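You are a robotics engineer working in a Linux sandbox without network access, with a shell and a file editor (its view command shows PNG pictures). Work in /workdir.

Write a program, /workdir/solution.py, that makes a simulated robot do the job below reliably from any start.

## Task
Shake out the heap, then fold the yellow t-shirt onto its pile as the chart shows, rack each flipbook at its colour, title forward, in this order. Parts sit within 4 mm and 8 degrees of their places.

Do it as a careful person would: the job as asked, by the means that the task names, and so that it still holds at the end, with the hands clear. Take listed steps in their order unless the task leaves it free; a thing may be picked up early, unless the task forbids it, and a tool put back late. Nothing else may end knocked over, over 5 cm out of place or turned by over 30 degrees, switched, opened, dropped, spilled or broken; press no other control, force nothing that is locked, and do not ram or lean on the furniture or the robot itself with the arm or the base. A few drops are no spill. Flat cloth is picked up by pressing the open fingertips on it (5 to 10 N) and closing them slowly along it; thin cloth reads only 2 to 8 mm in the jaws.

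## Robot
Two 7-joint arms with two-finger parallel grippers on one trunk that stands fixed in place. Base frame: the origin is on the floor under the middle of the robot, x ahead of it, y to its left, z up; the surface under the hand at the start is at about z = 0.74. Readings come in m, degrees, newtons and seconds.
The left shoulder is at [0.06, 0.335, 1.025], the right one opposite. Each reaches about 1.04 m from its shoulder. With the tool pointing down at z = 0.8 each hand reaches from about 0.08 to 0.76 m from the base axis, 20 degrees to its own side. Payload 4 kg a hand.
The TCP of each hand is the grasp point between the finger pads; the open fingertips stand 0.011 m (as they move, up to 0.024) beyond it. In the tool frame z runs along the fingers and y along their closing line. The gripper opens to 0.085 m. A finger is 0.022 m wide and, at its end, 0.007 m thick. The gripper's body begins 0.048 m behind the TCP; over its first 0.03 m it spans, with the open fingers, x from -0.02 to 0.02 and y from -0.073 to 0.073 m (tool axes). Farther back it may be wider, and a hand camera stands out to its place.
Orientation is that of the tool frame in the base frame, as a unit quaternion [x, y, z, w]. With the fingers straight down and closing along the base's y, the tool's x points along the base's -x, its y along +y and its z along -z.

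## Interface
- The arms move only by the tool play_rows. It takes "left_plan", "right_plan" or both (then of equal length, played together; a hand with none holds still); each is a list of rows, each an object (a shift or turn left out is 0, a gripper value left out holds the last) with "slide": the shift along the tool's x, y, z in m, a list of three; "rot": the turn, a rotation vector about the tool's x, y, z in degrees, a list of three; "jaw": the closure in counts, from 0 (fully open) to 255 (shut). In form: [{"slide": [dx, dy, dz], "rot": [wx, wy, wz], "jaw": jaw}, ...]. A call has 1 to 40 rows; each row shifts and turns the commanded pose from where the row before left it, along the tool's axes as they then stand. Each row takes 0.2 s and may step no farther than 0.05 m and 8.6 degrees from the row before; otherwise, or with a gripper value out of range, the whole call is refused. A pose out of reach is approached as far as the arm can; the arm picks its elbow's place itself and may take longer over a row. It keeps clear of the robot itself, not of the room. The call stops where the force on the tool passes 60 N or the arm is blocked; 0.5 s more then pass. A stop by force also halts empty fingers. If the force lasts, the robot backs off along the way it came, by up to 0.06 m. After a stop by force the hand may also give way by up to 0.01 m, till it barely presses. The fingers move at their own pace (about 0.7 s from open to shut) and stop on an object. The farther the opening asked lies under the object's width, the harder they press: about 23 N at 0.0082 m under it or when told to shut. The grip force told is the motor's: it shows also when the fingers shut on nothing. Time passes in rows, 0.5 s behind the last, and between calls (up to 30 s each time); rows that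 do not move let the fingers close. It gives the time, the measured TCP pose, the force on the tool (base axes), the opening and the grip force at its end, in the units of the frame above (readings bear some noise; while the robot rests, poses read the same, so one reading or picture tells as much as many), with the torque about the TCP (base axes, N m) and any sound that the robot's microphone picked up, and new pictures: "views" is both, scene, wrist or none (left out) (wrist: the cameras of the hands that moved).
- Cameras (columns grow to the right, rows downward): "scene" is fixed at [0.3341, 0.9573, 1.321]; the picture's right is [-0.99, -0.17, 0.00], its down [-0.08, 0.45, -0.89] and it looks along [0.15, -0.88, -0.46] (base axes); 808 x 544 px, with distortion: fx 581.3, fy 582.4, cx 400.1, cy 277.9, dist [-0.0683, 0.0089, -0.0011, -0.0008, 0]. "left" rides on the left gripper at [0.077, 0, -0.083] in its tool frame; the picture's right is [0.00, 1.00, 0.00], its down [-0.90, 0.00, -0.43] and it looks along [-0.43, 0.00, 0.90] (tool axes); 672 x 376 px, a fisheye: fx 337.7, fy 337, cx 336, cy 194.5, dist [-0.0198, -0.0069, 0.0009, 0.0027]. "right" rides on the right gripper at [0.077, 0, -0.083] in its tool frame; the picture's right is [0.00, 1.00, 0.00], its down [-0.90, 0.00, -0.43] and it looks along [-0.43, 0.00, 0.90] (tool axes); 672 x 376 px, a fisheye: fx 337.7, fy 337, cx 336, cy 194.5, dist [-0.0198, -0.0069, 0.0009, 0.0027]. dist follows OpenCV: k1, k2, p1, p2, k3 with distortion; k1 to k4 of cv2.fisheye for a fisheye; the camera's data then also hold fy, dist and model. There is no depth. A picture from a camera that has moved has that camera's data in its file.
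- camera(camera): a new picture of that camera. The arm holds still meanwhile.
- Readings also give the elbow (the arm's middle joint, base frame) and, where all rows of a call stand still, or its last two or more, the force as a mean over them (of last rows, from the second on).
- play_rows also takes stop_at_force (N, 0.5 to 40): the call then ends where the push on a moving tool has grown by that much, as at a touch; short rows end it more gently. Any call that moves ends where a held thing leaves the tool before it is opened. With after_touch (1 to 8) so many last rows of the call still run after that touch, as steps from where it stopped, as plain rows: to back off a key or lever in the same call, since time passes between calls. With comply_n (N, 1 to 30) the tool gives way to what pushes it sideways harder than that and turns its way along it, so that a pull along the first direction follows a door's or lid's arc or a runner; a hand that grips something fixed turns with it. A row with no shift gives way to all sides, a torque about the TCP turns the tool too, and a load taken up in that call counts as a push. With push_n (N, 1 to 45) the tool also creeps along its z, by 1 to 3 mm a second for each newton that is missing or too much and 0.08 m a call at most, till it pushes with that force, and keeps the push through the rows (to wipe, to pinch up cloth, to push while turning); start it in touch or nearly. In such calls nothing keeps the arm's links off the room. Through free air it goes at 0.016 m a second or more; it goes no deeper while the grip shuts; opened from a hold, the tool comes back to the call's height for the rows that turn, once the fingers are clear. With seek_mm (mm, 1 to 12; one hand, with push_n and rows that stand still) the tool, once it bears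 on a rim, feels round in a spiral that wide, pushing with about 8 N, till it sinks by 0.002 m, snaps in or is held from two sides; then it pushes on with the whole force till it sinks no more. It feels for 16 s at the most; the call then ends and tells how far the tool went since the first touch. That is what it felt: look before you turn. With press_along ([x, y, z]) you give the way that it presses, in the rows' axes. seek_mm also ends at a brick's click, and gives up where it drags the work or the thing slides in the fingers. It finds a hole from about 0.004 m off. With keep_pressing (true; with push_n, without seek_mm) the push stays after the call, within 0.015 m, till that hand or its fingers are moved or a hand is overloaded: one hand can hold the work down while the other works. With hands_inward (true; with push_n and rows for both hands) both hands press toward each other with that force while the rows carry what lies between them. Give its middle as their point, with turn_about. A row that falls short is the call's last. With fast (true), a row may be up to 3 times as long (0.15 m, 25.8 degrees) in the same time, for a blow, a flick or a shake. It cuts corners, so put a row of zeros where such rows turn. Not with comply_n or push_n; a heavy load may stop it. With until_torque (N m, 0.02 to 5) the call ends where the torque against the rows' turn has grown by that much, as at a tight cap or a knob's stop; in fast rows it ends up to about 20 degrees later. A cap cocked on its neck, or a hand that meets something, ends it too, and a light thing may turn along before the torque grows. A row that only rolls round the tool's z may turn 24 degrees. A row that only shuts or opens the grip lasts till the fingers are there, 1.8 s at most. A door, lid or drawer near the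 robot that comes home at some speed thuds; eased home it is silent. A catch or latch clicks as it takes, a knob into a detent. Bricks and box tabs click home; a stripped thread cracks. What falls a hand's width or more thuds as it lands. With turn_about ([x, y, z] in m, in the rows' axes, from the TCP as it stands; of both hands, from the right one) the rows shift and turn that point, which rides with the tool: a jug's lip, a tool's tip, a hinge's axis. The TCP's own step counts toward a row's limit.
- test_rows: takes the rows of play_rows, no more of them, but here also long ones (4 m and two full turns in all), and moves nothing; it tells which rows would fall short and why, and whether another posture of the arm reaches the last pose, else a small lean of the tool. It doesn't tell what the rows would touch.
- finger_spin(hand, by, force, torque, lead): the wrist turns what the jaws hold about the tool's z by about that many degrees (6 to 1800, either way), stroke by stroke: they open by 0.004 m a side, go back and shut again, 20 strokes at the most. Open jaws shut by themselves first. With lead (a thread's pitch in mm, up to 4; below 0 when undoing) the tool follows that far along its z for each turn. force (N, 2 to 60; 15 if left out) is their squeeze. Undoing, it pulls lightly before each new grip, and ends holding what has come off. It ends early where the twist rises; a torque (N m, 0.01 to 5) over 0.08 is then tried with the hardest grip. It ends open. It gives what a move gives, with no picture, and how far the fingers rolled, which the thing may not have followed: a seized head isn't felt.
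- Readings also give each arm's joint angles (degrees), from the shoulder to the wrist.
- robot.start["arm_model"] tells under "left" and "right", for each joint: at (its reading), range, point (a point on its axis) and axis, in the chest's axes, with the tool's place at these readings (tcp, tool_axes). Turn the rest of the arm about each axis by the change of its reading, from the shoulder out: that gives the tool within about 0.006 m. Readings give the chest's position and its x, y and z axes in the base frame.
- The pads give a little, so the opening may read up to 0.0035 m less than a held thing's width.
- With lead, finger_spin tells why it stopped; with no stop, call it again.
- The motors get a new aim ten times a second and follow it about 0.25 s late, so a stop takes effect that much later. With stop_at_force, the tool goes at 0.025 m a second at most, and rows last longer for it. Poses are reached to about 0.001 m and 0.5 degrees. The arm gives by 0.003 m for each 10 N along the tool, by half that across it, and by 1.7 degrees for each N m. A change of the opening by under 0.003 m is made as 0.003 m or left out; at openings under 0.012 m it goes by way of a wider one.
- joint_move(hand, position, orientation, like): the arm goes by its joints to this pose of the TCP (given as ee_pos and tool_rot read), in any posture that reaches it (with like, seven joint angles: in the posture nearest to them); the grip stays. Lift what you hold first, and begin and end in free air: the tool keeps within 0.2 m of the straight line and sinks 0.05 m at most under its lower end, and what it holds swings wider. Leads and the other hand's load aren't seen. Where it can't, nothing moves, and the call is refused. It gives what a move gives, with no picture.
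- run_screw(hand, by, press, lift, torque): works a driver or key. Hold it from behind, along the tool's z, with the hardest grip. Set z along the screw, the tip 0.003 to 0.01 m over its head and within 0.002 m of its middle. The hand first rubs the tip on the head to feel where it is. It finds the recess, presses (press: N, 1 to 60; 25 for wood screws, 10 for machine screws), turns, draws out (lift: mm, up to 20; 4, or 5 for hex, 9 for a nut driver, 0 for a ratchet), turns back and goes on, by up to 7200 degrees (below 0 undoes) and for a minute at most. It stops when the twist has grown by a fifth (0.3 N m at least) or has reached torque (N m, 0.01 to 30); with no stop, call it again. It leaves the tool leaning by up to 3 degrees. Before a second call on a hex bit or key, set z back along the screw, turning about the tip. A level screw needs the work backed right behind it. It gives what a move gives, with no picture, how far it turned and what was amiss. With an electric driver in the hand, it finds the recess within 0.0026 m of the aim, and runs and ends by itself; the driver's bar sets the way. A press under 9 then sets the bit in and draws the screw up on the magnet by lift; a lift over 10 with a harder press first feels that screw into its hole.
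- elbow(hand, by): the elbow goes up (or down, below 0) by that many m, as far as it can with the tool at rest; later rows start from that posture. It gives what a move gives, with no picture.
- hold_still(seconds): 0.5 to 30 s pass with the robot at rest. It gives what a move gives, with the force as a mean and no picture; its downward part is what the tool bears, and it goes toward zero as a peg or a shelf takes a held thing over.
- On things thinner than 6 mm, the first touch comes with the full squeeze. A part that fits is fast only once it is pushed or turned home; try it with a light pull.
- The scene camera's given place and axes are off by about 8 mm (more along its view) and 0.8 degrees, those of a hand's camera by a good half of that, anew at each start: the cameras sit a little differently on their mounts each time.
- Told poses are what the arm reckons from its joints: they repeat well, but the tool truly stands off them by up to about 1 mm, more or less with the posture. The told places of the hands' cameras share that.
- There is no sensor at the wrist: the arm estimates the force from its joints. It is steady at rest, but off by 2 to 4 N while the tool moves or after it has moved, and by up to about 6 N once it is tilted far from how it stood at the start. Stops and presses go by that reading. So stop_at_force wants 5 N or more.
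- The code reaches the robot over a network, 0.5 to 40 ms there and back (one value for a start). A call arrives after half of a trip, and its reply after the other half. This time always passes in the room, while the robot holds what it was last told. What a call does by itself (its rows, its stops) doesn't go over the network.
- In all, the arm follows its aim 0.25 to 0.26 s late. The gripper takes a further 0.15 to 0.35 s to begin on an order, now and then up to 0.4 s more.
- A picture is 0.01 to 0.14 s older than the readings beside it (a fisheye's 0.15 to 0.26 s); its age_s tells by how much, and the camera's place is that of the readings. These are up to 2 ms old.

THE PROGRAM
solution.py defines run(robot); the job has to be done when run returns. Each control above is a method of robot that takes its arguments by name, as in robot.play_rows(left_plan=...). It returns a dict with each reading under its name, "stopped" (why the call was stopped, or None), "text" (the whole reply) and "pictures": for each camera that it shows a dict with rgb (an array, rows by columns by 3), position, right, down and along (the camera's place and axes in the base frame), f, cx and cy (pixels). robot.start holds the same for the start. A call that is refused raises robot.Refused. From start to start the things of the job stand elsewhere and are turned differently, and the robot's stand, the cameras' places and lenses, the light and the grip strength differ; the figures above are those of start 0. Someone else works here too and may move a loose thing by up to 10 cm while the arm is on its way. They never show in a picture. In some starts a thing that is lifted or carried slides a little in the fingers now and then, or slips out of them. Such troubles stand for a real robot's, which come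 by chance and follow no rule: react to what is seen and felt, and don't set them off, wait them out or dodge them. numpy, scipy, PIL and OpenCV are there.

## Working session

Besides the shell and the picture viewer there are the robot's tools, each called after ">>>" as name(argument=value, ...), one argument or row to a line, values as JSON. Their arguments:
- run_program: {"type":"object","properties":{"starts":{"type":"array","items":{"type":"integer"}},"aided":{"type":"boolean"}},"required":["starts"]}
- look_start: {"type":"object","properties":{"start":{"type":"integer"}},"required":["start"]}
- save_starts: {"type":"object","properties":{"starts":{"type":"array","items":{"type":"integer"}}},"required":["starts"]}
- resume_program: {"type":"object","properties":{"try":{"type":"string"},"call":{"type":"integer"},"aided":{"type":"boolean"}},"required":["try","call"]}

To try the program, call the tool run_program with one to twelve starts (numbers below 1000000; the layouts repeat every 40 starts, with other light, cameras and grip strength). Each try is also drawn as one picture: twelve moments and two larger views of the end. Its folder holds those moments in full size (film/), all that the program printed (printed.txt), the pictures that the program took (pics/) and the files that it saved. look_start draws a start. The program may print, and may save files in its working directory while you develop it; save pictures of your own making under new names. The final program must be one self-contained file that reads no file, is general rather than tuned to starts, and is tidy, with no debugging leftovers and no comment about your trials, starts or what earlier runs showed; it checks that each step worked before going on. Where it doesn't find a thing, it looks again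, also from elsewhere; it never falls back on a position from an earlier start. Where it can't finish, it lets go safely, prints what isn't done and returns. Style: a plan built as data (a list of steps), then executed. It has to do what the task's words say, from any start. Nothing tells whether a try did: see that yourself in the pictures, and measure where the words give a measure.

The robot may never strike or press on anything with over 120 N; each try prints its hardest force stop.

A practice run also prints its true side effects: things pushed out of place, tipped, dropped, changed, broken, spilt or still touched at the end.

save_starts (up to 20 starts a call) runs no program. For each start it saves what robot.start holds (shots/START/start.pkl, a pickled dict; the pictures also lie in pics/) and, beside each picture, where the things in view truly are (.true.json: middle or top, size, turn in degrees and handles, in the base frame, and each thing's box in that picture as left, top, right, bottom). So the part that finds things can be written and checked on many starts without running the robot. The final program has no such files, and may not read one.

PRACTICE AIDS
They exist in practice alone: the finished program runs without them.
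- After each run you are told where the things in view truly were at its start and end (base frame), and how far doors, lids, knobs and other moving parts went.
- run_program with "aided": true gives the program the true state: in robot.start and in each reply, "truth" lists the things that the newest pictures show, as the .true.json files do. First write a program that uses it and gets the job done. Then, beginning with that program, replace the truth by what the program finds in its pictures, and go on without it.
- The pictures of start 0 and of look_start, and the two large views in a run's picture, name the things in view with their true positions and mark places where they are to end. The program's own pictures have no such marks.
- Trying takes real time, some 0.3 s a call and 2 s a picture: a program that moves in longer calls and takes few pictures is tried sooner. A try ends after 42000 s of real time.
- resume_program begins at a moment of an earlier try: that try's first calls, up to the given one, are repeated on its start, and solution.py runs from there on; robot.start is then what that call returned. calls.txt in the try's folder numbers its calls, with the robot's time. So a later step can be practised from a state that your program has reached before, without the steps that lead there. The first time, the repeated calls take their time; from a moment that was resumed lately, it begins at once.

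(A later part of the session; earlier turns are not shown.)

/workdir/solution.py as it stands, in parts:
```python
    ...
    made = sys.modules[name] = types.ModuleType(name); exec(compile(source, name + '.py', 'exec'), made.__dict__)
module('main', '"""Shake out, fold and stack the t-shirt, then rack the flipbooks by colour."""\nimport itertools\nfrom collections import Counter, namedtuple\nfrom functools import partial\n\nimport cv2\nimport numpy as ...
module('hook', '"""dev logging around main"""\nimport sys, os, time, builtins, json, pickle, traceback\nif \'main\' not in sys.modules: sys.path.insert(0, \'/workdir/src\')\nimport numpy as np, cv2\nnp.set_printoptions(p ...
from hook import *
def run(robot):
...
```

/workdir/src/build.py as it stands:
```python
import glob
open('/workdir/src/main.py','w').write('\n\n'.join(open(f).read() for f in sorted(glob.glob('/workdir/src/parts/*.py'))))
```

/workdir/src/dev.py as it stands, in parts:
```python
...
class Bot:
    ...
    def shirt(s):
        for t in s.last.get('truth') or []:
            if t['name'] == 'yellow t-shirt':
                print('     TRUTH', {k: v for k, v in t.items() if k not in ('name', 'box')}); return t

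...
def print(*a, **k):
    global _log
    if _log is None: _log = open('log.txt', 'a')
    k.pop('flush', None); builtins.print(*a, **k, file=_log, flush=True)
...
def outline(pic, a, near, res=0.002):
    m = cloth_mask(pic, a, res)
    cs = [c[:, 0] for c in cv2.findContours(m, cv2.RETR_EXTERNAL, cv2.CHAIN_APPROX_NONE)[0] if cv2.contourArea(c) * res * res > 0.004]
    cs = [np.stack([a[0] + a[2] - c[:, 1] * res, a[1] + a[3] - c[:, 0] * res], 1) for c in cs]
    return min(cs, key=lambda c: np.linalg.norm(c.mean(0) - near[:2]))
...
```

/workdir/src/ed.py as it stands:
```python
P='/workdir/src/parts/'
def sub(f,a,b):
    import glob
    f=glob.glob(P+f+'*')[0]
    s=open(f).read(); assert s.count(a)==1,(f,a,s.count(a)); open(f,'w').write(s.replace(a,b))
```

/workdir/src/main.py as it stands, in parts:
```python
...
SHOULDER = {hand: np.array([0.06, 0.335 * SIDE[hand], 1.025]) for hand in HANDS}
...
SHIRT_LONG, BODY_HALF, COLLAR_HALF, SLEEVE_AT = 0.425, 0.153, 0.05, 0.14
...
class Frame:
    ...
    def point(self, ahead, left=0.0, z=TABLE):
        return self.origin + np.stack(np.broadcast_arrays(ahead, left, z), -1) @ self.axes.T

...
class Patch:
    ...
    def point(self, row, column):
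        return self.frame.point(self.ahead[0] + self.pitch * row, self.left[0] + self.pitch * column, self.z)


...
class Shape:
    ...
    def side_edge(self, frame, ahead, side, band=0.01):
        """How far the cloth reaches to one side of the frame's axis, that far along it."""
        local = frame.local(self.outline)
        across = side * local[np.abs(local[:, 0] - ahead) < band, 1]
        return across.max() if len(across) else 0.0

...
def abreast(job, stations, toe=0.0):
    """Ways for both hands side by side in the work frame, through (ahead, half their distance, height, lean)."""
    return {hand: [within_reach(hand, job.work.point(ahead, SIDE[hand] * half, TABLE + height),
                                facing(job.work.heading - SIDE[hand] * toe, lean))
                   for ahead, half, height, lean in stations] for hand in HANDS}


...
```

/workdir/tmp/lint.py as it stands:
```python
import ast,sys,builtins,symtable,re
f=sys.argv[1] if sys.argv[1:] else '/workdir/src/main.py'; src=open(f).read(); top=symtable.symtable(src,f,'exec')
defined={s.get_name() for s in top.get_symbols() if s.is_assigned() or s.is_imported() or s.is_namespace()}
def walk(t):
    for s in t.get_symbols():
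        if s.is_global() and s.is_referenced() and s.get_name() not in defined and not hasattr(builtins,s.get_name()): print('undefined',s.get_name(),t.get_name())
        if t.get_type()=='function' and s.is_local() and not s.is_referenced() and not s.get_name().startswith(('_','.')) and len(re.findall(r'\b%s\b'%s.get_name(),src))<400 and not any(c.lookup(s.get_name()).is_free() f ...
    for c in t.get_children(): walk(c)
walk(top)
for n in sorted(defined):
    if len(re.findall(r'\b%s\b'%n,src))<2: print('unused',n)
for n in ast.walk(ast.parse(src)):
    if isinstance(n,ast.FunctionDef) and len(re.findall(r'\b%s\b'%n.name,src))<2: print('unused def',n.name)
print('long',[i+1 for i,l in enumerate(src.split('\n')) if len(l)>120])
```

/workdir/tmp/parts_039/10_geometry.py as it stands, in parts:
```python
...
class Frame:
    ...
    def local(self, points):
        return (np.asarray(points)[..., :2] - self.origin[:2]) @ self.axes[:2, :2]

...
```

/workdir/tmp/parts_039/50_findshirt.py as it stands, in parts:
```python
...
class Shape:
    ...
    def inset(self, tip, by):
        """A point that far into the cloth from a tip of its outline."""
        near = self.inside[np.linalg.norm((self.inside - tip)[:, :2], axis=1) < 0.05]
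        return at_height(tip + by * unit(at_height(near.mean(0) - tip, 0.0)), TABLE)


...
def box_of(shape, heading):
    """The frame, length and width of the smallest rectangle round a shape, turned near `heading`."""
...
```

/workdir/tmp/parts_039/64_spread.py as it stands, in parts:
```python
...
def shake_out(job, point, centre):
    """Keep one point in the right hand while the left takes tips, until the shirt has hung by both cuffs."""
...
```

```bash
cd /workdir/src; cat > /tmp/e1.py <<'E'
import re,glob
from ed import sub
sub('64','''def off_board(job, point):''','''def turning_tip(shape, shirt):
    """Where the right hand takes a face-up shirt to turn it over: its left hem corner, or else its left sleeve."""
    ahead, left = shirt.local(shape.outline).T
    corner, sleeve = shape.outline[(ahead + left).argmax()], shape.outline[left.argmax()]
    return shape.inset(corner if np.linalg.norm(corner - SHOULDER["right"]) < PINCH_REACH else sleeve, 0.022)


def off_board(job, point):''')
sub('64','''            cuff = shape.outline[flat.local(shape.outline)[:, 1].argmax()]
            shake_out(job, shape.inset(cuff, 0.018), shape.centre)
''','''            shake_out(job, turning_tip(shape, flat), shape.centre)
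''')
sub('64','''SHOULDER["right"], axis=1) - 0.98)''','''SHOULDER["right"], axis=1) - PINCH_REACH)''')
sub('62','''HOVER = 0.15
PINCH_JAW = 175
''','''HOVER = 0.15            # how high above the cloth a hand comes in
PINCH_REACH = 0.98      # from a shoulder to the farthest cloth that its hand can pinch
PINCH_JAW = 175
''')
E
PYTHONPATH=. python3 /tmp/e1.py; python3 build.py; cp -r parts ../tmp/parts_040dbg; grep -n "print(" parts/*.py | cut -c1-150; python3 ../tmp/lint.py
```

```text
parts/40_findrack.py:76:    print("dots", len(seen), np.sqrt(np.mean(misses(scaled)[9:] ** 2)) / 2, mount)
parts/40_findrack.py:158:    print("held", best, score.max())
parts/45_findfallen.py:102:    print("fit", score.max(), middles[kept[0]], turns[kept[0]].as_euler("ZYX", degrees=True))
parts/50_findshirt.py:119:def shows_print(shape, frame):
parts/50_findshirt.py:128:    print("print share", shares)
parts/50_findshirt.py:141:    print("flat?", length, np.round(shoulders, 3), np.round(sleeves, 3), np.round(waist, 3), frame.origin, frame.heading)
parts/60_survey.py:87:    print("pile", pile.origin, pile.heading, length, width)
parts/60_survey.py:99:        print("right mount", job.rig.mounts["right"])
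parts/62_cloth.py:118:        print(f"What was held could not be put down gently: {trouble}")
parts/62_cloth.py:128:            print(f"The {hand} hand could not be drawn back: {trouble}")
parts/64_spread.py:90:        print("lay", lays, round(half, 3), "miss", round(miss, 4), np.round(corners, 3), work.local(far), work.local(shape.centr
parts/64_spread.py:133:        print("hem miss", miss, hem.heading)
parts/64_spread.py:135:        if flat and shows_print(shape, flat):
parts/66_fold.py:80:    print("side grips", [move[2] for move in side_moves(job, side, sleeve, corner).values()])
parts/66_fold.py:87:        print("edges", side, round(start, 3), np.round([shape.side_edge(shirt, at, side) for at in (0.07, 0.13, 0.22, 0.31, hem_at
parts/66_fold.py:143:    print("packet", packet.origin, packet.heading, length, width, shape.area / length / width)
parts/66_fold.py:195:    print("stacked", local.min(0), local.max(0))
parts/70_books.py:73:    print("load", rig.force("left") - unloaded)
parts/70_books.py:99:            print("short", ahead, left, height)
parts/75_fallen.py:110:        print("stand", grip.place, grip.axes[:, 2], spot.origin, spot.heading)
parts/75_fallen.py:126:            print("aside", grip.place, grip.axes[:, 2], lying[0].origin, lying[0].heading)
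parts/90_plan.py:51:            print(f"Trouble at '{step.name}': {trouble}")
parts/90_plan.py:64:    print("Not done: " + "; ".join(undone) if undone else "All steps are done.")
unused local sift calibrate_by_features
unused local slack follow
unused local first follow
unused local frame spot_rack
unused local half book_face_score
unused local step book_face_score
unused local pitch book_skin
unused local slot fit_book
unused local self straightened
unused local labels yellow_shapes
unused local local through_collar
unused local point press_and_pinch
unused local jaw release
unused local job abreast
unused local stations abreast
unused local toe abreast
unused local spots lay_down
unused local rig shake_and_lay
unused local lift shake_and_lay
unused local hang shake_and_lay
unused local hem shake_out
unused local side fold_over
unused local lean fold_alone
unused local lift stack_shirt
unused local lay stack_shirt
unused local jaw pat_shirt
unused local above pat_shirt
unused local side check_stack
unused local tips upright_grip
long [824, 1225, 1246, 1248, 1394]
```

```bash
cd /workdir/src; cat > build.py <<'E'
import glob,re
s='\n\n'.join(open(f).read() for f in sorted(glob.glob('/workdir/src/parts/*.py')))
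open('/workdir/src/main.py','w').write(s)
open('/workdir/src/final.py','w').write(re.sub(r'(?m)^ *print\("[a-z].*\n','',s))
E
cat > /tmp/e2.py <<'E'
from ed import sub
sub('64','''    lay = abreast(job, [(0.42, half, 0.31, 30), (0.16, half - 0.02, 0.08, 15), (0.075, min(half, 0.18), 0.025, 10)], toe=10)
''','''    stations = [(0.42, half, 0.31, 30), (0.16, half - 0.02, 0.08, 15), (0.075, min(half, 0.18), 0.025, 10)]
    lay = abreast(job, stations, toe=10)
''')
sub('64','''        corners = [np.linalg.norm((shape.outline - hem.point(0, side * BODY_HALF))[:, :2], axis=1).min() for side in (1, -1)]
''','''        corners = [np.linalg.norm(hem.local(shape.outline) - (0, side * BODY_HALF), axis=1).min() for side in (1, -1)]
''')
sub('66','''        across = side * (shape.side_edge(packet''','''        across = side * (shape.side_edge(packet''')
E
PYTHONPATH=. python3 /tmp/e2.py; python3 build.py; python3 ../tmp/lint.py final.py | grep -v "unused local"; grep -n "print(" final.py; python3 -m pyflakes final.py 2>&1 | head; wc final.py; cat ../tmp/t6.py; grep -n -i -E "start [0-9]|run [0-9]|trial|earlier|layout" final.py
```

```text
long []
799:def shows_print(shape, frame):
1092:        print(f"What was held could not be put down gently: {trouble}")
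1102:            print(f"The {hand} hand could not be drawn back: {trouble}")
1285:        if flat and shows_print(shape, flat):
1837:            print(f"Trouble at '{step.name}': {trouble}")
1850:    print("Not done: " + "; ".join(undone) if undone else "All steps are done.")
python3.13: No module named pyflakes
 1850 11091 89655 final.py
import sys; sys.path.insert(0,'/workdir/src')
from dry import *
class Refused(Exception): pass
class Fake:
    Refused = Refused
    def __init__(s):
        s.P={h:(vec(0.45,0.3*SIDE[h],1.05),facing(0)) for h in HANDS}; s.t=0; s.start=s.out(); s.warn=[]; s.gap={}
    def out(s):
        o={'time':s.t}
        for h in HANDS:
            o[h+'_ee_pos']=s.P[h][0].tolist(); o[h+'_tool_rot']=Rotation.from_matrix(s.P[h][1]).as_quat().tolist(); o[h+'_opening']=0.003; o[h+'_ft_force']=[0,0,0]
        return o
    def check(s,h):
        q=elbow_up(h,*s.P[h]); st=stretch(h,*s.P[h])
        if not 0.25<st<0.73 or abs(q[5])>115 or abs(q[6])>172 or abs(q[0])>100:
            f=sys._getframe(1); n=[]
            while f:
                if f.f_code.co_filename.endswith('main.py'): n.append(f.f_code.co_name)
                f=f.f_back
            w=(h,'<'.join(n[2:5]))
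            if w not in [x[0] for x in s.warn]: s.warn.append((w,round(st,3),np.round(q).astype(int).tolist()))
    def clear(s):
        pts={}
        for h in HANDS:
            p,a=s.P[h]; w=p-WRIST_TO_TCP*a[:,2]; q=elbow_up(h,p,a); e=SHOULDER[h]+UPPER_ARM*(turn('z',-SIDE[h]*q[0])@turn('y',q[1]))[:,2]
            t=np.linspace(0,1,12)[:,None]; g=p-0.085*a[:,2]
            P=[np.c_[SHOULDER[h]+t*(e-SHOULDER[h]),[0.047]*12],np.c_[e+t*(w-e),[0.045]*12],np.c_[w+t*(g-w),[0.042]*12],np.c_[p+a@CAMERA_PLACE-0.01*a[:,2]+(2*t-1)*0.05*a[:,1],[0.018]*12]]
            pts[h]=np.vstack(P)
        A,B=pts['left'],pts['right']; d=(np.linalg.norm(A[:,None,:3]-B[None,:,:3],axis=2)-A[:,None,3]-B[None,:,3]).min()
        f=sys._getframe(1); n=[]
        while f:
            if f.f_code.co_filename.endswith('main.py'): n.append(f.f_code.co_name)
            f=f.f_back
        s.gap[n[-1]]=min(s.gap.get(n[-1],9),round(float(d),3))
    def play_rows(s,**k):
        for i in range(max(len(k.get(h+'_plan',[])) for h in HANDS)):
          s.clear()
          for h in HANDS:
            for r in k.get(h+'_plan',[])[i:i+1]:
                p,a=s.P[h]; sl=np.array(r.get('slide',[0,0,0])); ro=np.array(r.get('rot',[0,0,0]))
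                m=3 if k.get('fast') else 1
                assert np.linalg.norm(sl)<=0.05*m and np.linalg.norm(ro)<=8.6*m
                s.P[h]=(p+a@sl,a@Rotation.from_rotvec(np.radians(ro)).as_matrix()); s.check(h)
        s.t+=0.5+0.2*max(len(k.get(h+'_plan',[])) for h in HANDS); return s.out()
    def joint_move(s,hand,position,orientation,like):
        s.P[hand]=(np.array(position),Rotation.from_quat(orientation).as_matrix()); s.check(hand); s.t+=2.5; return s.out()
    def hold_still(s,seconds): s.t+=seconds; return s.out()
main.Rig.look=lambda self,h: load('shots/0/pics/000_left.png')
G=[]
main.print=lambda *a: G.append([g and (round(g[0]),g[1]) for g in a[1]]) if a[0]=='side grips' else None
piles={20:(0.62,-0.51),31:(0.583,-0.498),19:(0.534,-0.508),34:(0.4365,-0.594),15:(0.597,-0.458),9:(0.4,-0.549)}
for s in map(int,sys.argv[1:]) if sys.argv[1:] else range(40):
    T={t['name']:t for t in truth(s)}; k=vec(*T['sales rack board']['centre'])
    G.clear(); R=Fake(); job=Job(R); job.rack=Frame(k+vec(0.076,0,0))
    job.pile=Frame(vec(*T['shirt pile board']['centre']),T['shirt pile board']['yaw']+90) if 'shirt pile board' in T else Frame(vec(*piles.get(s,k[:2]+vec(0,-0.72))))
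    job.last_seen=vec(*T['yellow t-shirt']['centre']); job.work=work_frame(job); fake(job,ORDER)
    try:
        for st in PLAN[2:13]: name=st.name; st.action(job)
        print(s,"ok",list(R.gap.values()),[w for w in R.warn if "fold_hem" not in w[0][1]])
    except Trouble as e: print(s,name,e,list(R.gap.values()),G)
```

```bash
cd /workdir/src; cat > ../tmp/unused.py <<'E'
import ast,sys
t=ast.parse(open('/workdir/src/final.py').read())
for f in ast.walk(t):
    if isinstance(f,ast.FunctionDef):
        st={n.id for n in ast.walk(f) if isinstance(n,ast.Name) and isinstance(n.ctx,ast.Store)}|{a.arg for a in f.args.args}
        ld={n.id for n in ast.walk(f) if isinstance(n,ast.Name) and isinstance(n.ctx,ast.Load)}
        u=st-ld-{'_','self'}
        if u: print(f.name,u)
E
python3 ../tmp/unused.py; cd /workdir; timeout 500 python3 tmp/t6.py 1 5 20 37 2>&1 | cut -c1-250
```

```text
stack_shirt {'width'}
1 ok [0.14, 0.054, 0.014, 0.048, 0.576] []
5 ok [0.139, 0.057, 0.014, 0.048, 0.576] []
20 ok [0.145, 0.054, 0.014, 0.048, 0.573] []
37 ok [0.12, 0.034, 0.014, 0.047, 0.31] []
```

```bash
cd /workdir/src; cat > /tmp/e3.py <<'E'
from ed import sub
sub('66','''    packet, length, width = box_of(shape, job.shirt.heading)
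    print("packet", packet.origin, packet.heading, length, width, shape.area / length / width)
''','''    packet, length, _ = box_of(shape, job.shirt.heading)
    print("packet", packet.origin, packet.heading, length, _, shape.area / length / _)
''')
E
PYTHONPATH=. python3 /tmp/e3.py; python3 build.py; cp final.py ../solution.py; cd ..; python3 -c "import solution; print(len(solution.PLAN))"; cp solution.py tmp/final_040.py
```

```text
21
```

>>> run_program(
  starts=[241,243,245,247,253,258,260,262,267,273,277,279],
  aided=false,
)

```text
start 241: the program ran to its end; ended at 539 s after 293 calls; force stops 0; side effects: none; picture: runs/040_start241/film.png
truly, at the start (base frame, m): yellow t-shirt middle [0.913, -0.328, 0.774], its own corners (two of the hem, then the upper outer ends) [[0.98, -0.344, 0.742], [0.926, -0.33, 0.741], [0.907, -0.23, 0.741], [0.952, -0.421, 0.745]], the middle of its top edge [0.825, -0.301, 0.742], 21% lying open; pocket flipbook middle [0.515, 0.313, 0.801], turned -90.0 degrees; pocket flipbook middle [0.57, 0.397, 0.801], turned -90.0 degrees; pocket flipbook middle [0.46, 0.313, 0.801], turned -90.0 degrees; pocket flipbook middle [0.57, 0.313, 0.801], turned -90.0 degrees; pocket flipbook middle [0.46, 0.397, 0.801], turned -90.0 degrees; pocket flipbook middle [0.515, 0.397, 0.801], turned -90.0 degrees; sales rack board middle [0.595, 0.355, 0.75], turned -90.0 degrees; sales rack middle [0.683, 0.355, 0.781], turned -90.0 degrees; folded yellow t-shirt middle [0.569, -0.35, 0.78], turned -96.0 degrees; folded yellow t-shirt middle [0.579, -0.353, 0.759], turned -99.0 degrees; shirt pile board middle [0.575, -0.346, 0.744], turned -98.0 degrees
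truly, at the end (base frame, m): yellow t-shirt middle [0.556, -0.334, 0.804], its own corners (two of the hem, then the upper outer ends) [[0.627, -0.301, 0.801], [0.633, -0.383, 0.802], [0.566, -0.375, 0.802], [0.567, -0.278, 0.812]], the middle of its top edge [0.669, -0.361, 0.792], 28% lying open; pocket flipbook middle [0.647, 0.394, 0.809], turned -90.0 degrees; pocket flipbook middle [0.646, 0.317, 0.809], turned -90.0 degrees; pocket flipbook middle [0.691, 0.393, 0.829], turned -91.0 degrees; pocket flipbook middle [0.691, 0.317, 0.829], turned -90.0 degrees; pocket flipbook middle [0.735, 0.394, 0.849], turned -90.0 degrees; pocket flipbook middle [0.735, 0.316, 0.849], turned -90.0 degrees; sales rack middle [0.683, 0.355, 0.781], turned -90.0 degrees; folded yellow t-shirt middle [0.569, -0.35, 0.78], turned -96.0 degrees; sales rack board middle [0.595, 0.355, 0.75], turned -90.0 degrees; folded yellow t-shirt middle [0.579, -0.353, 0.759], turned -99.0 degrees; shirt pile board middle [0.575, -0.346, 0.744], turned -98.0 degrees
All steps are done.

start 243: the program ran to its end; ended at 1942 s after 997 calls; force stops 0; side effects: none; picture: runs/040_start243/film.png
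truly, at the start (base frame, m): yellow t-shirt middle [0.831, -0.368, 0.774], its own corners (two of the hem, then the upper outer ends) [[0.9, -0.361, 0.742], [0.844, -0.366, 0.741], [0.794, -0.277, 0.741], [0.898, -0.444, 0.745]], the middle of its top edge [0.739, -0.371, 0.742], 21% lying open; pocket flipbook middle [0.415, 0.263, 0.801], turned -90.0 degrees; pocket flipbook middle [0.47, 0.347, 0.801], turned -90.0 degrees; pocket flipbook middle [0.36, 0.263, 0.801], turned -90.0 degrees; pocket flipbook middle [0.47, 0.263, 0.801], turned -90.0 degrees; pocket flipbook middle [0.36, 0.347, 0.801], turned -90.0 degrees; pocket flipbook middle [0.415, 0.347, 0.801], turned -90.0 degrees; sales rack middle [0.583, 0.305, 0.781], turned -90.0 degrees; sales rack board middle [0.495, 0.305, 0.75], turned -90.0 degrees; folded yellow t-shirt middle [0.461, -0.468, 0.78], turned -87.0 degrees; folded yellow t-shirt middle [0.472, -0.462, 0.759], turned -89.0 degrees; shirt pile board middle [0.466, -0.464, 0.744], turned -88.0 degrees
truly, at the end (base frame, m): yellow t-shirt middle [0.491, -0.026, 0.75], its own corners (two of the hem, then the upper outer ends) [[0.622, -0.145, 0.742], [0.417, -0.256, 0.748], [0.668, -0.044, 0.743], [0.449, 0.155, 0.758]], the middle of its top edge [0.493, 0.142, 0.744], 51% lying open; pocket flipbook middle [0.547, 0.343, 0.809], turned -90.0 degrees; pocket flipbook middle [0.547, 0.267, 0.809], turned -90.0 degrees; pocket flipbook middle [0.59, 0.343, 0.829], turned -90.0 degrees; pocket flipbook middle [0.591, 0.266, 0.829], turned -90.0 degrees; pocket flipbook middle [0.634, 0.343, 0.849], turned -90.0 degrees; pocket flipbook middle [0.636, 0.268, 0.849], turned -90.0 degrees; sales rack middle [0.583, 0.305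, 0.781], turned -90.0 degrees; sales rack board middle [0.495, 0.305, 0.75], turned -90.0 degrees; folded yellow t-shirt middle [0.461, -0.468, 0.78], turned -87.0 degrees; folded yellow t-shirt middle [0.472, -0.463, 0.759], turned -89.0 degrees; shirt pile board middle [0.466, -0.464, 0.744], turned -88.0 degrees
Trouble at 'check that the shirt lies square on its pile': the shirt reaches too far over its pile
Trouble at 'shake the shirt out and spread it face down': the shirt would not lie flat
Trouble at 'shake the shirt out and spread it face down': the shirt would not lie flat
Trouble at 'shake the shirt out and spread it face down': the shirt would not lie flat
Trouble at 'shake the shirt out and spread it face down': the shirt would not lie flat
Trouble at 'rack the book of pocket 1': stopped in row 10 (left hand): the held thing left the tool; the commanded pose is now the measured one
Not done: shake the shirt out and spread it face down; fold the left side in; fold the right side in; fold the hem up; have the pile within both hands' reach; turn the shirt over onto its pile; pat the middle flat; pat the sides flat; pat the whole flat; check that the shirt lies square on its pile

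start 245: the program ran to its end; ended at 898 s after 453 calls; force stops 0; side effects: none; picture: runs/040_start245/film.png
truly, at the start (base frame, m): yellow t-shirt middle [0.844, -0.342, 0.774], its own corners (two of the hem, then the upper outer ends) [[0.912, -0.333, 0.742], [0.857, -0.34, 0.741], [0.804, -0.253, 0.741], [0.914, -0.415, 0.745]], the middle of its top edge [0.753, -0.349, 0.742], 21% lying open; pocket flipbook middle [0.465, 0.313, 0.801], turned -90.0 degrees; pocket flipbook middle [0.52, 0.397, 0.801], turned -90.0 degrees; pocket flipbook middle [0.41, 0.313, 0.801], turned -90.0 degrees; pocket flipbook middle [0.52, 0.313, 0.801], turned -90.0 degrees; pocket flipbook middle [0.41, 0.397, 0.801], turned -90.0 degrees; pocket flipbook middle [0.465, 0.397, 0.801], turned -90.0 degrees; sales rack board middle [0.545, 0.355, 0.75], turned -90.0 degrees; sales rack middle [0.633, 0.355, 0.781], turned -90.0 degrees
truly, at the end (base frame, m): yellow t-shirt middle [0.515, -0.381, 0.803], its own corners (two of the hem, then the upper outer ends) [[0.59, -0.311, 0.797], [0.6, -0.401, 0.797], [0.56, -0.43, 0.805], [0.547, -0.333, 0.809]], the middle of its top edge [0.629, -0.383, 0.795], 28% lying open; pocket flipbook middle [0.597, 0.394, 0.809], turned -90.0 degrees; pocket flipbook middle [0.597, 0.317, 0.809], turned -89.0 degrees; pocket flipbook middle [0.641, 0.394, 0.829], turned -90.0 degrees; pocket flipbook middle [0.641, 0.316, 0.829], turned -90.0 degrees; pocket flipbook middle [0.686, 0.393, 0.849], turned -90.0 degrees; pocket flipbook middle [0.685, 0.317, 0.849], turned -90.0 degrees; sales rack middle [0.633, 0.355, 0.781], turned -90.0 degrees; folded yellow t-shirt middle [0.524, -0.387, 0.78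], turned -87.0 degrees; sales rack board middle [0.545, 0.355, 0.75], turned -90.0 degrees; folded yellow t-shirt middle [0.536, -0.381, 0.759], turned -89.0 degrees; shirt pile board middle [0.529, -0.382, 0.744], turned -88.0 degrees
Trouble at 'check that the shirt lies square on its pile': the shirt reaches too far over its pile
All steps are done.

start 247: the program ran to its end; ended at 566 s after 295 calls; force stops 0; side effects: none; picture: runs/040_start247/film.png
truly, at the start (base frame, m): yellow t-shirt middle [0.723, -0.424, 0.774], its own corners (two of the hem, then the upper outer ends) [[0.79, -0.439, 0.742], [0.736, -0.426, 0.741], [0.716, -0.326, 0.741], [0.763, -0.517, 0.745]], the middle of its top edge [0.635, -0.399, 0.742], 21% lying open; pocket flipbook middle [0.365, 0.213, 0.801], turned -90.0 degrees; pocket flipbook middle [0.42, 0.297, 0.801], turned -90.0 degrees; pocket flipbook middle [0.31, 0.213, 0.801], turned -90.0 degrees; pocket flipbook middle [0.42, 0.213, 0.801], turned -90.0 degrees; pocket flipbook middle [0.31, 0.297, 0.801], turned -90.0 degrees; pocket flipbook middle [0.365, 0.297, 0.801], turned -90.0 degrees; sales rack middle [0.533, 0.255, 0.781], turned -90.0 degrees; sales rack board middle [0.445, 0.255, 0.75], turned -90.0 degrees; folded yellow t-shirt middle [0.418, -0.429, 0.78], turned -85.0 degrees; folded yellow t-shirt middle [0.43, -0.422, 0.759], turned -88.0 degrees; shirt pile board middle [0.423, -0.424, 0.744], turned -87.0 degrees
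truly, at the end (base frame, m): yellow t-shirt middle [0.408, -0.427, 0.804], its own corners (two of the hem, then the upper outer ends) [[0.498, -0.385, 0.812], [0.493, -0.44, 0.806], [0.398, -0.453, 0.806], [0.453, -0.375, 0.807]], the middle of its top edge [0.519, -0.432, 0.795], 25% lying open; pocket flipbook middle [0.496, 0.294, 0.809], turned -90.0 degrees; pocket flipbook middle [0.498, 0.217, 0.809], turned -90.0 degrees; pocket flipbook middle [0.541, 0.293, 0.829], turned -90.0 degrees; pocket flipbook middle [0.541, 0.218, 0.829], turned -90.0 degrees; pocket flipbook middle [0.584, 0.294, 0.849], turned -90.0 degrees; pocket flipbook middle [0.585, 0.218, 0.849], turned -90.0 degrees; sales rack middle [0.533, 0.255, 0.781], turned -90.0 degrees; folded yellow t-shirt middle [0.418, -0.429, 0.78], turned -85.0 degrees; sales rack board middle [0.445, 0.255, 0.75], turned -90.0 degrees; folded yellow t-shirt middle [0.43, -0.422, 0.759], turned -88.0 degrees; shirt pile board middle [0.423, -0.424, 0.744], turned -87.0 degrees
All steps are done.

start 253: the program ran to its end; ended at 550 s after 295 calls; force stops 0; side effects: none; picture: runs/040_start253/film.png
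truly, at the start (base frame, m): yellow t-shirt middle [0.819, -0.383, 0.774], its own corners (two of the hem, then the upper outer ends) [[0.884, -0.408, 0.742], [0.831, -0.387, 0.741], [0.826, -0.286, 0.741], [0.846, -0.481, 0.745]], the middle of its top edge [0.735, -0.346, 0.742], 21% lying open; pocket flipbook middle [0.415, 0.263, 0.801], turned -90.0 degrees; pocket flipbook middle [0.47, 0.347, 0.801], turned -90.0 degrees; pocket flipbook middle [0.36, 0.263, 0.801], turned -90.0 degrees; pocket flipbook middle [0.47, 0.263, 0.801], turned -90.0 degrees; pocket flipbook middle [0.36, 0.347, 0.801], turned -90.0 degrees; pocket flipbook middle [0.415, 0.347, 0.801], turned -90.0 degrees; sales rack board middle [0.495, 0.305, 0.75], turned -90.0 degrees; sales rack middle [0.583, 0.305, 0.781], turned -90.0 degrees; folded yellow t-shirt middle [0.508, -0.447, 0.78], turned -92.0 degrees; folded yellow t-shirt middle [0.518, -0.445, 0.759], turned -94.0 degrees; shirt pile board middle [0.513, -0.442, 0.744], turned -93.0 degrees
truly, at the end (base frame, m): yellow t-shirt middle [0.492, -0.442, 0.805], its own corners (two of the hem, then the upper outer ends) [[0.593, -0.412, 0.797], [0.552, -0.491, 0.795], [0.516, -0.463, 0.802], [0.526, -0.402, 0.8]], the middle of its top edge [0.607, -0.435, 0.792], 28% lying open; pocket flipbook middle [0.546, 0.343, 0.809], turned -90.0 degrees; pocket flipbook middle [0.546, 0.268, 0.809], turned -90.0 degrees; pocket flipbook middle [0.591, 0.343, 0.829], turned -89.0 degrees; pocket flipbook middle [0.591, 0.267, 0.829], turned -89.0 degrees; pocket flipbook middle [0.634, 0.343, 0.849], turned -90.0 degrees; pocket flipbook middle [0.635, 0.267, 0.849], turned -90.0 degrees; sales rack middle [0.583, 0.305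, 0.781], turned -90.0 degrees; folded yellow t-shirt middle [0.507, -0.447, 0.78], turned -92.0 degrees; sales rack board middle [0.495, 0.305, 0.75], turned -90.0 degrees; folded yellow t-shirt middle [0.517, -0.445, 0.759], turned -94.0 degrees; shirt pile board middle [0.513, -0.442, 0.744], turned -93.0 degrees; folding chart middle [0.936, 0.135, 0.873], turned -96.0 degrees
All steps are done.

start 258: the program ran to its end; ended at 587 s after 309 calls; force stops 0; side effects: none; picture: runs/040_start258/film.png
truly, at the start (base frame, m): yellow t-shirt middle [0.791, -0.639, 0.774], its own corners (two of the hem, then the upper outer ends) [[0.858, -0.656, 0.742], [0.804, -0.641, 0.741], [0.787, -0.541, 0.741], [0.828, -0.733, 0.745]], the middle of its top edge [0.704, -0.61, 0.742], 21% lying open; pocket flipbook middle [0.415, -0.037, 0.801], turned -90.0 degrees; pocket flipbook middle [0.47, 0.047, 0.801], turned -90.0 degrees; pocket flipbook middle [0.36, -0.037, 0.801], turned -90.0 degrees; pocket flipbook middle [0.47, -0.037, 0.801], turned -90.0 degrees; pocket flipbook middle [0.36, 0.047, 0.801], turned -90.0 degrees; pocket flipbook middle [0.415, 0.047, 0.801], turned -90.0 degrees; folded yellow t-shirt middle [0.483, -0.701, 0.78], turned -99.0 degrees; folded yellow t-shirt middle [0.493, -0.704, 0.759], turned -102.0 degrees; sales rack board middle [0.495, 0.005, 0.75], turned -90.0 degrees; shirt pile board middle [0.489, -0.698, 0.744], turned -101.0 degrees; sales rack middle [0.583, 0.005, 0.781], turned -90.0 degrees
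truly, at the end (base frame, m): yellow t-shirt middle [0.469, -0.708, 0.804], its own corners (two of the hem, then the upper outer ends) [[0.521, -0.713, 0.797], [0.558, -0.721, 0.804], [0.495, -0.768, 0.792], [0.512, -0.665, 0.801]], the middle of its top edge [0.581, -0.738, 0.792], 27% lying open; pocket flipbook middle [0.548, 0.043, 0.809], turned -90.0 degrees; pocket flipbook middle [0.548, -0.033, 0.809], turned -90.0 degrees; pocket flipbook middle [0.591, 0.043, 0.829], turned -91.0 degrees; pocket flipbook middle [0.592, -0.034, 0.829], turned -90.0 degrees; pocket flipbook middle [0.636, 0.044, 0.849], turned -90.0 degrees; pocket flipbook middle [0.635, -0.034, 0.849], turned -91.0 degrees; sales rack middle [0.583, 0.005, 0.781], turned -90.0 degrees; folded yellow t-shirt middle [0.478, -0.706, 0.78], turned -97.0 degrees; sales rack board middle [0.495, 0.005, 0.75], turned -90.0 degrees; folded yellow t-shirt middle [0.488, -0.71, 0.759], turned -100.0 degrees; shirt pile board middle [0.484, -0.702, 0.744], turned -99.0 degrees
All steps are done.

start 260: the program ran to its end; ended at 567 s after 307 calls; force stops 0; side effects: none; picture: runs/040_start260/film.png
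truly, at the start (base frame, m): yellow t-shirt middle [0.916, -0.438, 0.774], its own corners (two of the hem, then the upper outer ends) [[0.98, -0.411, 0.742], [0.928, -0.432, 0.741], [0.853, -0.363, 0.741], [1.004, -0.49, 0.745]], the middle of its top edge [0.831, -0.47, 0.742], 21% lying open; pocket flipbook middle [0.515, 0.163, 0.801], turned -90.0 degrees; pocket flipbook middle [0.57, 0.247, 0.801], turned -90.0 degrees; pocket flipbook middle [0.46, 0.163, 0.801], turned -90.0 degrees; pocket flipbook middle [0.57, 0.163, 0.801], turned -90.0 degrees; pocket flipbook middle [0.46, 0.247, 0.801], turned -90.0 degrees; pocket flipbook middle [0.515, 0.247, 0.801], turned -90.0 degrees; sales rack board middle [0.595, 0.205, 0.75], turned -90.0 degrees; sales rack middle [0.683, 0.205, 0.781], turned -90.0 degrees
truly, at the end (base frame, m): yellow t-shirt middle [0.595, -0.499, 0.804], its own corners (two of the hem, then the upper outer ends) [[0.682, -0.488, 0.804], [0.718, -0.507, 0.801], [0.628, -0.551, 0.81], [0.629, -0.457, 0.803]], the middle of its top edge [0.699, -0.5, 0.806], 25% lying open; pocket flipbook middle [0.647, 0.244, 0.809], turned -90.0 degrees; pocket flipbook middle [0.647, 0.168, 0.809], turned -90.0 degrees; pocket flipbook middle [0.691, 0.244, 0.829], turned -89.0 degrees; pocket flipbook middle [0.691, 0.166, 0.829], turned -90.0 degrees; pocket flipbook middle [0.735, 0.243, 0.849], turned -90.0 degrees; pocket flipbook middle [0.735, 0.167, 0.849], turned -90.0 degrees; sales rack middle [0.683, 0.205, 0.781], turned -90.0 degrees; folded yellow t-shirt middle [0.614, -0.504, 0.78], turned -87.0 degrees; sales rack board middle [0.595, 0.205, 0.75], turned -90.0 degrees; folded yellow t-shirt middle [0.625, -0.499, 0.759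], turned -90.0 degrees; shirt pile board middle [0.619, -0.499, 0.744], turned -88.0 degrees
All steps are done.

start 262: the program ran to its end; ended at 562 s after 298 calls; force stops 0; side effects: none; picture: runs/040_start262/film.png
truly, at the start (base frame, m): yellow t-shirt middle [0.782, -0.336, 0.774], its own corners (two of the hem, then the upper outer ends) [[0.85, -0.327, 0.742], [0.795, -0.334, 0.741], [0.742, -0.246, 0.741], [0.851, -0.41, 0.745]], the middle of its top edge [0.69, -0.342, 0.742], 21% lying open; pocket flipbook middle [0.415, 0.313, 0.801], turned -90.0 degrees; pocket flipbook middle [0.47, 0.397, 0.801], turned -90.0 degrees; pocket flipbook middle [0.36, 0.313, 0.801], turned -90.0 degrees; pocket flipbook middle [0.47, 0.313, 0.801], turned -90.0 degrees; pocket flipbook middle [0.36, 0.397, 0.801], turned -90.0 degrees; pocket flipbook middle [0.415, 0.397, 0.801], turned -90.0 degrees; sales rack middle [0.583, 0.355, 0.781], turned -90.0 degrees; sales rack board middle [0.495, 0.355, 0.75], turned -90.0 degrees; folded yellow t-shirt middle [0.484, -0.311, 0.78], turned -78.0 degrees; folded yellow t-shirt middle [0.495, -0.298, 0.759], turned -81.0 degrees; shirt pile board middle [0.488, -0.305, 0.744], turned -79.0 degrees
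truly, at the end (base frame, m): yellow t-shirt middle [0.47, -0.31, 0.804], its own corners (two of the hem, then the upper outer ends) [[0.561, -0.233, 0.796], [0.56, -0.348, 0.794], [0.495, -0.336, 0.801], [0.476, -0.226, 0.817]], the middle of its top edge [0.576, -0.309, 0.792], 28% lying open; pocket flipbook middle [0.548, 0.393, 0.809], turned -90.0 degrees; pocket flipbook middle [0.547, 0.317, 0.809], turned -90.0 degrees; pocket flipbook middle [0.591, 0.392, 0.829], turned -91.0 degrees; pocket flipbook middle [0.59, 0.317, 0.829], turned -91.0 degrees; pocket flipbook middle [0.635, 0.392, 0.849], turned -90.0 degrees; pocket flipbook middle [0.634, 0.316, 0.849], turned -90.0 degrees; sales rack middle [0.583, 0.355, 0.781], turned -90.0 degrees; folded yellow t-shirt middle [0.484, -0.311, 0.78], turned -78.0 degrees; sales rack board middle [0.495, 0.355, 0.75], turned -90.0 degrees; folded yellow t-shirt middle [0.495, -0.298, 0.759], turned -81.0 degrees; shirt pile board middle [0.488, -0.305, 0.744], turned -79.0 degrees
All steps are done.

start 267: the program ran to its end; ended at 1213 s after 593 calls; force stops 0; side effects: none; picture: runs/040_start267/film.png
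truly, at the start (base frame, m): yellow t-shirt middle [0.793, -0.354, 0.774], its own corners (two of the hem, then the upper outer ends) [[0.855, -0.326, 0.742], [0.804, -0.348, 0.741], [0.728, -0.28, 0.741], [0.88, -0.405, 0.745]], the middle of its top edge [0.707, -0.387, 0.742], 21% lying open; pocket flipbook middle [0.415, 0.263, 0.801], turned -90.0 degrees; pocket flipbook middle [0.47, 0.347, 0.801], turned -90.0 degrees; pocket flipbook middle [0.36, 0.263, 0.801], turned -90.0 degrees; pocket flipbook middle [0.47, 0.263, 0.801], turned -90.0 degrees; pocket flipbook middle [0.36, 0.347, 0.801], turned -90.0 degrees; pocket flipbook middle [0.415, 0.347, 0.801], turned -90.0 degrees; sales rack board middle [0.495, 0.305, 0.75], turned -90.0 degrees; sales rack middle [0.583, 0.305, 0.781], turned -90.0 degrees; folded yellow t-shirt middle [0.474, -0.408, 0.78], turned -78.0 degrees; folded yellow t-shirt middle [0.484, -0.396, 0.759], turned -81.0 degrees; shirt pile board middle [0.478, -0.403, 0.744], turned -79.0 degrees
truly, at the end (base frame, m): yellow t-shirt middle [0.46, -0.407, 0.803], its own corners (two of the hem, then the upper outer ends) [[0.549, -0.346, 0.796], [0.558, -0.422, 0.796], [0.478, -0.471, 0.799], [0.482, -0.358, 0.805]], the middle of its top edge [0.566, -0.374, 0.793], 26% lying open; pocket flipbook middle [0.548, 0.343, 0.809], turned -90.0 degrees; pocket flipbook middle [0.548, 0.266, 0.809], turned -90.0 degrees; pocket flipbook middle [0.591, 0.343, 0.829], turned -89.0 degrees; pocket flipbook middle [0.591, 0.266, 0.829], turned -89.0 degrees; pocket flipbook middle [0.636, 0.343, 0.849], turned -90.0 degrees; pocket flipbook middle [0.636, 0.267, 0.849], turned -90.0 degrees; sales rack middle [0.583, 0.305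, 0.781], turned -90.0 degrees; folded yellow t-shirt middle [0.474, -0.408, 0.78], turned -78.0 degrees; sales rack board middle [0.495, 0.305, 0.75], turned -90.0 degrees; folded yellow t-shirt middle [0.484, -0.396, 0.759], turned -81.0 degrees; shirt pile board middle [0.478, -0.403, 0.744], turned -79.0 degrees
Trouble at 'check that the shirt lies square on its pile': the shirt reaches too far over its pile
All steps are done.

start 273: the program ran to its end; ended at 571 s after 295 calls; force stops 0; side effects: none; picture: runs/040_start273/film.png
truly, at the start (base frame, m): yellow t-shirt middle [0.746, -0.499, 0.774], its own corners (two of the hem, then the upper outer ends) [[0.814, -0.509, 0.742], [0.759, -0.5, 0.741], [0.732, -0.402, 0.741], [0.793, -0.589, 0.745]], the middle of its top edge [0.656, -0.481, 0.742], 21% lying open; pocket flipbook middle [0.365, 0.113, 0.801], turned -90.0 degrees; pocket flipbook middle [0.42, 0.197, 0.801], turned -90.0 degrees; pocket flipbook middle [0.31, 0.113, 0.801], turned -90.0 degrees; pocket flipbook middle [0.42, 0.113, 0.801], turned -90.0 degrees; pocket flipbook middle [0.31, 0.197, 0.801], turned -90.0 degrees; pocket flipbook middle [0.365, 0.197, 0.801], turned -90.0 degrees; sales rack middle [0.533, 0.155, 0.781], turned -90.0 degrees; sales rack board middle [0.445, 0.155, 0.75], turned -90.0 degrees; folded yellow t-shirt middle [0.441, -0.522, 0.78], turned -87.0 degrees
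truly, at the end (base frame, m): yellow t-shirt middle [0.428, -0.521, 0.805], its own corners (two of the hem, then the upper outer ends) [[0.532, -0.463, 0.796], [0.503, -0.552, 0.796], [0.44, -0.543, 0.798], [0.435, -0.492, 0.798]], the middle of its top edge [0.537, -0.516, 0.792], 26% lying open; pocket flipbook middle [0.498, 0.192, 0.809], turned -90.0 degrees; pocket flipbook middle [0.498, 0.117, 0.809], turned -90.0 degrees; pocket flipbook middle [0.541, 0.192, 0.829], turned -91.0 degrees; pocket flipbook middle [0.541, 0.116, 0.829], turned -90.0 degrees; pocket flipbook middle [0.585, 0.193, 0.849], turned -90.0 degrees; pocket flipbook middle [0.585, 0.116, 0.849], turned -90.0 degrees; sales rack middle [0.533, 0.155, 0.781], turned -90.0 degrees; folded yellow t-shirt middle [0.441, -0.522, 0.78], turned -87.0 degrees; sales rack board middle [0.445, 0.155, 0.75], turned -90.0 degrees; folded yellow t-shirt middle [0.452, -0.516, 0.759], turned -89.0 degrees; shirt pile board middle [0.446, -0.517, 0.744], turned -88.0 degrees
All steps are done.

start 277: the program ran to its end; ended at 580 s after 297 calls; force stops 0; side effects: none; picture: runs/040_start277/film.png
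truly, at the start (base frame, m): yellow t-shirt middle [0.724, 0.074, 0.774], its own corners (two of the hem, then the upper outer ends) [[0.79, 0.093, 0.742], [0.736, 0.078, 0.741], [0.671, 0.157, 0.741], [0.803, 0.012, 0.745]], the middle of its top edge [0.634, 0.054, 0.742], 21% lying open; pocket flipbook middle [0.315, 0.663, 0.801], turned -90.0 degrees; pocket flipbook middle [0.37, 0.747, 0.801], turned -90.0 degrees; pocket flipbook middle [0.26, 0.663, 0.801], turned -90.0 degrees; pocket flipbook middle [0.37, 0.663, 0.801], turned -90.0 degrees; pocket flipbook middle [0.26, 0.747, 0.801], turned -90.0 degrees; pocket flipbook middle [0.315, 0.747, 0.801], turned -90.0 degrees; folded yellow t-shirt middle [0.37, 0.005, 0.78], turned -91.0 degrees; folded yellow t-shirt middle [0.38, 0.007, 0.759], turned -93.0 degrees; shirt pile board middle [0.376, 0.01, 0.744], turned -92.0 degrees; sales rack board middle [0.395, 0.705, 0.75], turned -90.0 degrees; sales rack middle [0.483, 0.705, 0.781], turned -90.0 degrees
truly, at the end (base frame, m): yellow t-shirt middle [0.359, 0.005, 0.806], its own corners (two of the hem, then the upper outer ends) [[0.424, 0.004, 0.817], [0.447, -0.006, 0.796], [0.357, -0.045, 0.805], [0.399, 0.032, 0.814]], the middle of its top edge [0.449, -0.01, 0.792], 23% lying open; pocket flipbook middle [0.447, 0.743, 0.809], turned -90.0 degrees; pocket flipbook middle [0.447, 0.666, 0.809], turned -89.0 degrees; pocket flipbook middle [0.49, 0.744, 0.829], turned -90.0 degrees; pocket flipbook middle [0.491, 0.667, 0.829], turned -90.0 degrees; pocket flipbook middle [0.535, 0.743, 0.849], turned -90.0 degrees; pocket flipbook middle [0.535, 0.667, 0.849], turned -89.0 degrees; sales rack middle [0.483, 0.705, 0.781], turned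 -90.0 degrees; folded yellow t-shirt middle [0.37, 0.005, 0.78], turned -91.0 degrees; sales rack board middle [0.395, 0.705, 0.75], turned -90.0 degrees; folded yellow t-shirt middle [0.38, 0.007, 0.759], turned -93.0 degrees; shirt pile board middle [0.376, 0.01, 0.744], turned -92.0 degrees
All steps are done.

start 279: the program ran to its end; ended at 572 s after 293 calls; force stops 0; side effects: none; picture: runs/040_start279/film.png
truly, at the start (base frame, m): yellow t-shirt middle [0.721, -0.231, 0.774], its own corners (two of the hem, then the upper outer ends) [[0.791, -0.231, 0.742], [0.735, -0.231, 0.741], [0.693, -0.137, 0.741], [0.781, -0.313, 0.745]], the middle of its top edge [0.63, -0.226, 0.742], 21% lying open; pocket flipbook middle [0.315, 0.363, 0.801], turned -90.0 degrees; pocket flipbook middle [0.37, 0.447, 0.801], turned -90.0 degrees; pocket flipbook middle [0.26, 0.363, 0.801], turned -90.0 degrees; pocket flipbook middle [0.37, 0.363, 0.801], turned -90.0 degrees; pocket flipbook middle [0.26, 0.447, 0.801], turned -90.0 degrees; pocket flipbook middle [0.315, 0.447, 0.801], turned -90.0 degrees; sales rack middle [0.483, 0.405, 0.781], turned -90.0 degrees; sales rack board middle [0.395, 0.405, 0.75], turned -90.0 degrees; folded yellow t-shirt middle [0.365, -0.252, 0.78], turned -83.0 degrees; folded yellow t-shirt middle [0.377, -0.243, 0.759], turned -86.0 degrees; shirt pile board middle [0.37, -0.247, 0.744], turned -85.0 degrees
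truly, at the end (base frame, m): yellow t-shirt middle [0.355, -0.247, 0.806], its own corners (two of the hem, then the upper outer ends) [[0.427, -0.226, 0.804], [0.455, -0.258, 0.794], [0.414, -0.289, 0.812], [0.384, -0.175, 0.804]], the middle of its top edge [0.459, -0.238, 0.798], 25% lying open; pocket flipbook middle [0.446, 0.443, 0.809], turned -90.0 degrees; pocket flipbook middle [0.446, 0.368, 0.809], turned -90.0 degrees; pocket flipbook middle [0.491, 0.444, 0.829], turned -89.0 degrees; pocket flipbook middle [0.491, 0.367, 0.829], turned -90.0 degrees; pocket flipbook middle [0.534, 0.443, 0.849], turned -90.0 degrees; pocket flipbook middle [0.535, 0.367, 0.849], turned -90.0 degrees; sales rack middle [0.483, 0.405, 0.781], turned -90.0 degrees; folded yellow t-shirt middle [0.365, -0.252, 0.78], turned -83.0 degrees; sales rack board middle [0.395, 0.405, 0.75], turned -90.0 degrees; folded yellow t-shirt middle [0.377, -0.243, 0.759], turned -86.0 degrees; shirt pile board middle [0.37, -0.247, 0.744], turned -85.0 degrees
All steps are done.
```

```bash
cd /workdir; ls runs/040_start243 runs/040_start243/pics | head -30; sed -n 1,12p runs/040_start243/calls.txt | cut -c1-200; ls runs/040_start243/pics | wc -l; ls runs/040_start243/film
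```

```text
runs/040_start243:
calls.txt
film
film.png
pics
printed.txt
solution.py

runs/040_start243/pics:
000_left.json
000_left.png
000_right.json
000_right.png
000_scene.json
000_scene.png
004_left.json
004_left.png
009_left.json
009_left.png
013_left.json
013_left.png
016_left.json
016_left.png
020_left.json
020_left.png
024_left.json
024_left.png
027_left.json
027_left.png
032_right.json
1 8.4 s joint_move
2 9.4 s hold_still
3 9.4 s camera
4 19.5 s joint_move
5 21.9 s joint_move
6 22.9 s hold_still
7 22.9 s camera
8 33.5 s joint_move
9 34.6 s hold_still
10 34.6 s camera
11 37.5 s joint_move
12 38.5 s hold_still
302
00_0s.png
01_76s.png
02_118s.png
03_193s.png
04_309s.png
05_489s.png
06_676s.png
07_927s.png
08_1148s.png
09_1413s.png
10_1650s.png
11_1942s.png
```

```bash
cd /workdir; for d in runs/040_start*; do echo $d $(stat -c %y $d/solution.py | cut -c12-19) $(stat -c %y $d/film.png | cut -c12-19) $(stat -c %y $d/printed.txt | cut -c12-19) $(ls $d/pics/*.png | tail -1 | xargs stat -c %y | cut -c12-19); done; cat runs/040_start243/pics/032_right.json | head -c 900; echo; ls runs/040_start241/pics/*.png | xargs -n1 basename | tr '\n' ' '; nproc; uptime
```

```text
runs/040_start241 05:13:48 00:00:00 05:50:22 00:00:00
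runs/040_start243 05:14:20 00:00:00 08:05:04 00:00:00
runs/040_start245 05:14:20 00:00:00 06:20:52 00:00:00
runs/040_start247 05:13:49 00:00:00 05:55:19 00:00:00
runs/040_start253 05:13:47 00:00:00 05:54:17 00:00:00
runs/040_start258 05:14:21 00:00:00 05:56:51 00:00:00
runs/040_start260 05:13:49 00:00:00 06:00:14 00:00:00
runs/040_start262 05:13:48 00:00:00 05:56:31 00:00:00
runs/040_start267 05:14:20 00:00:00 06:55:38 00:00:00
runs/040_start273 05:13:49 00:00:00 05:54:01 00:00:00
runs/040_start277 05:14:21 00:00:00 05:57:06 00:00:00
runs/040_start279 05:14:17 00:00:00 05:57:20 00:00:00
{"position": [0.5305, -0.3085, 1.26], "right": [0.0038, -1.0, 0.0011], "down": [-1.0, -0.0037, 0.0066], "along": [-0.0066, -0.0011, -1.0], "f": 337.7, "cx": 336.0, "cy": 194.5, "fy": 337.0, "dist": [-0.0198, -0.0069, 0.0009, 0.0027], "model": "fisheye", "age_s": 0.188}
000_left.png 000_right.png 000_scene.png 004_left.png 009_left.png 013_left.png 016_left.png 020_left.png 024_left.png 027_left.png 032_right.png 036_right.png 039_right.png 044_right.png 047_right.png 051_right.png 055_right.png 059_right.png 062_right.png 075_left.png 090_left.png 097_right.png 100_right.png 116_left.png 119_left.png 122_left.png 135_left.png 138_left.png 151_left.png 154_left.png 167_left.png 172_right.png 175_left.png 197_right.png 200_left.png 203_left.png 211_left.png 219_left.png 222_left.png 225_left.png 234_left.png 242_left.png 245_left.png 248_left.png 256_left.png 264_left.png 267_left.png 270_left.png 278_left.png 286_left.png 289_left.png 292_left.png 301_left.png 308_left.png 311_left.png 314_left.png 323_left.png 330_left.png 333_left.png 2
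 10:45:44 up 19:37,  0 users,  load average: 0.00, 0.00, 0.00
```

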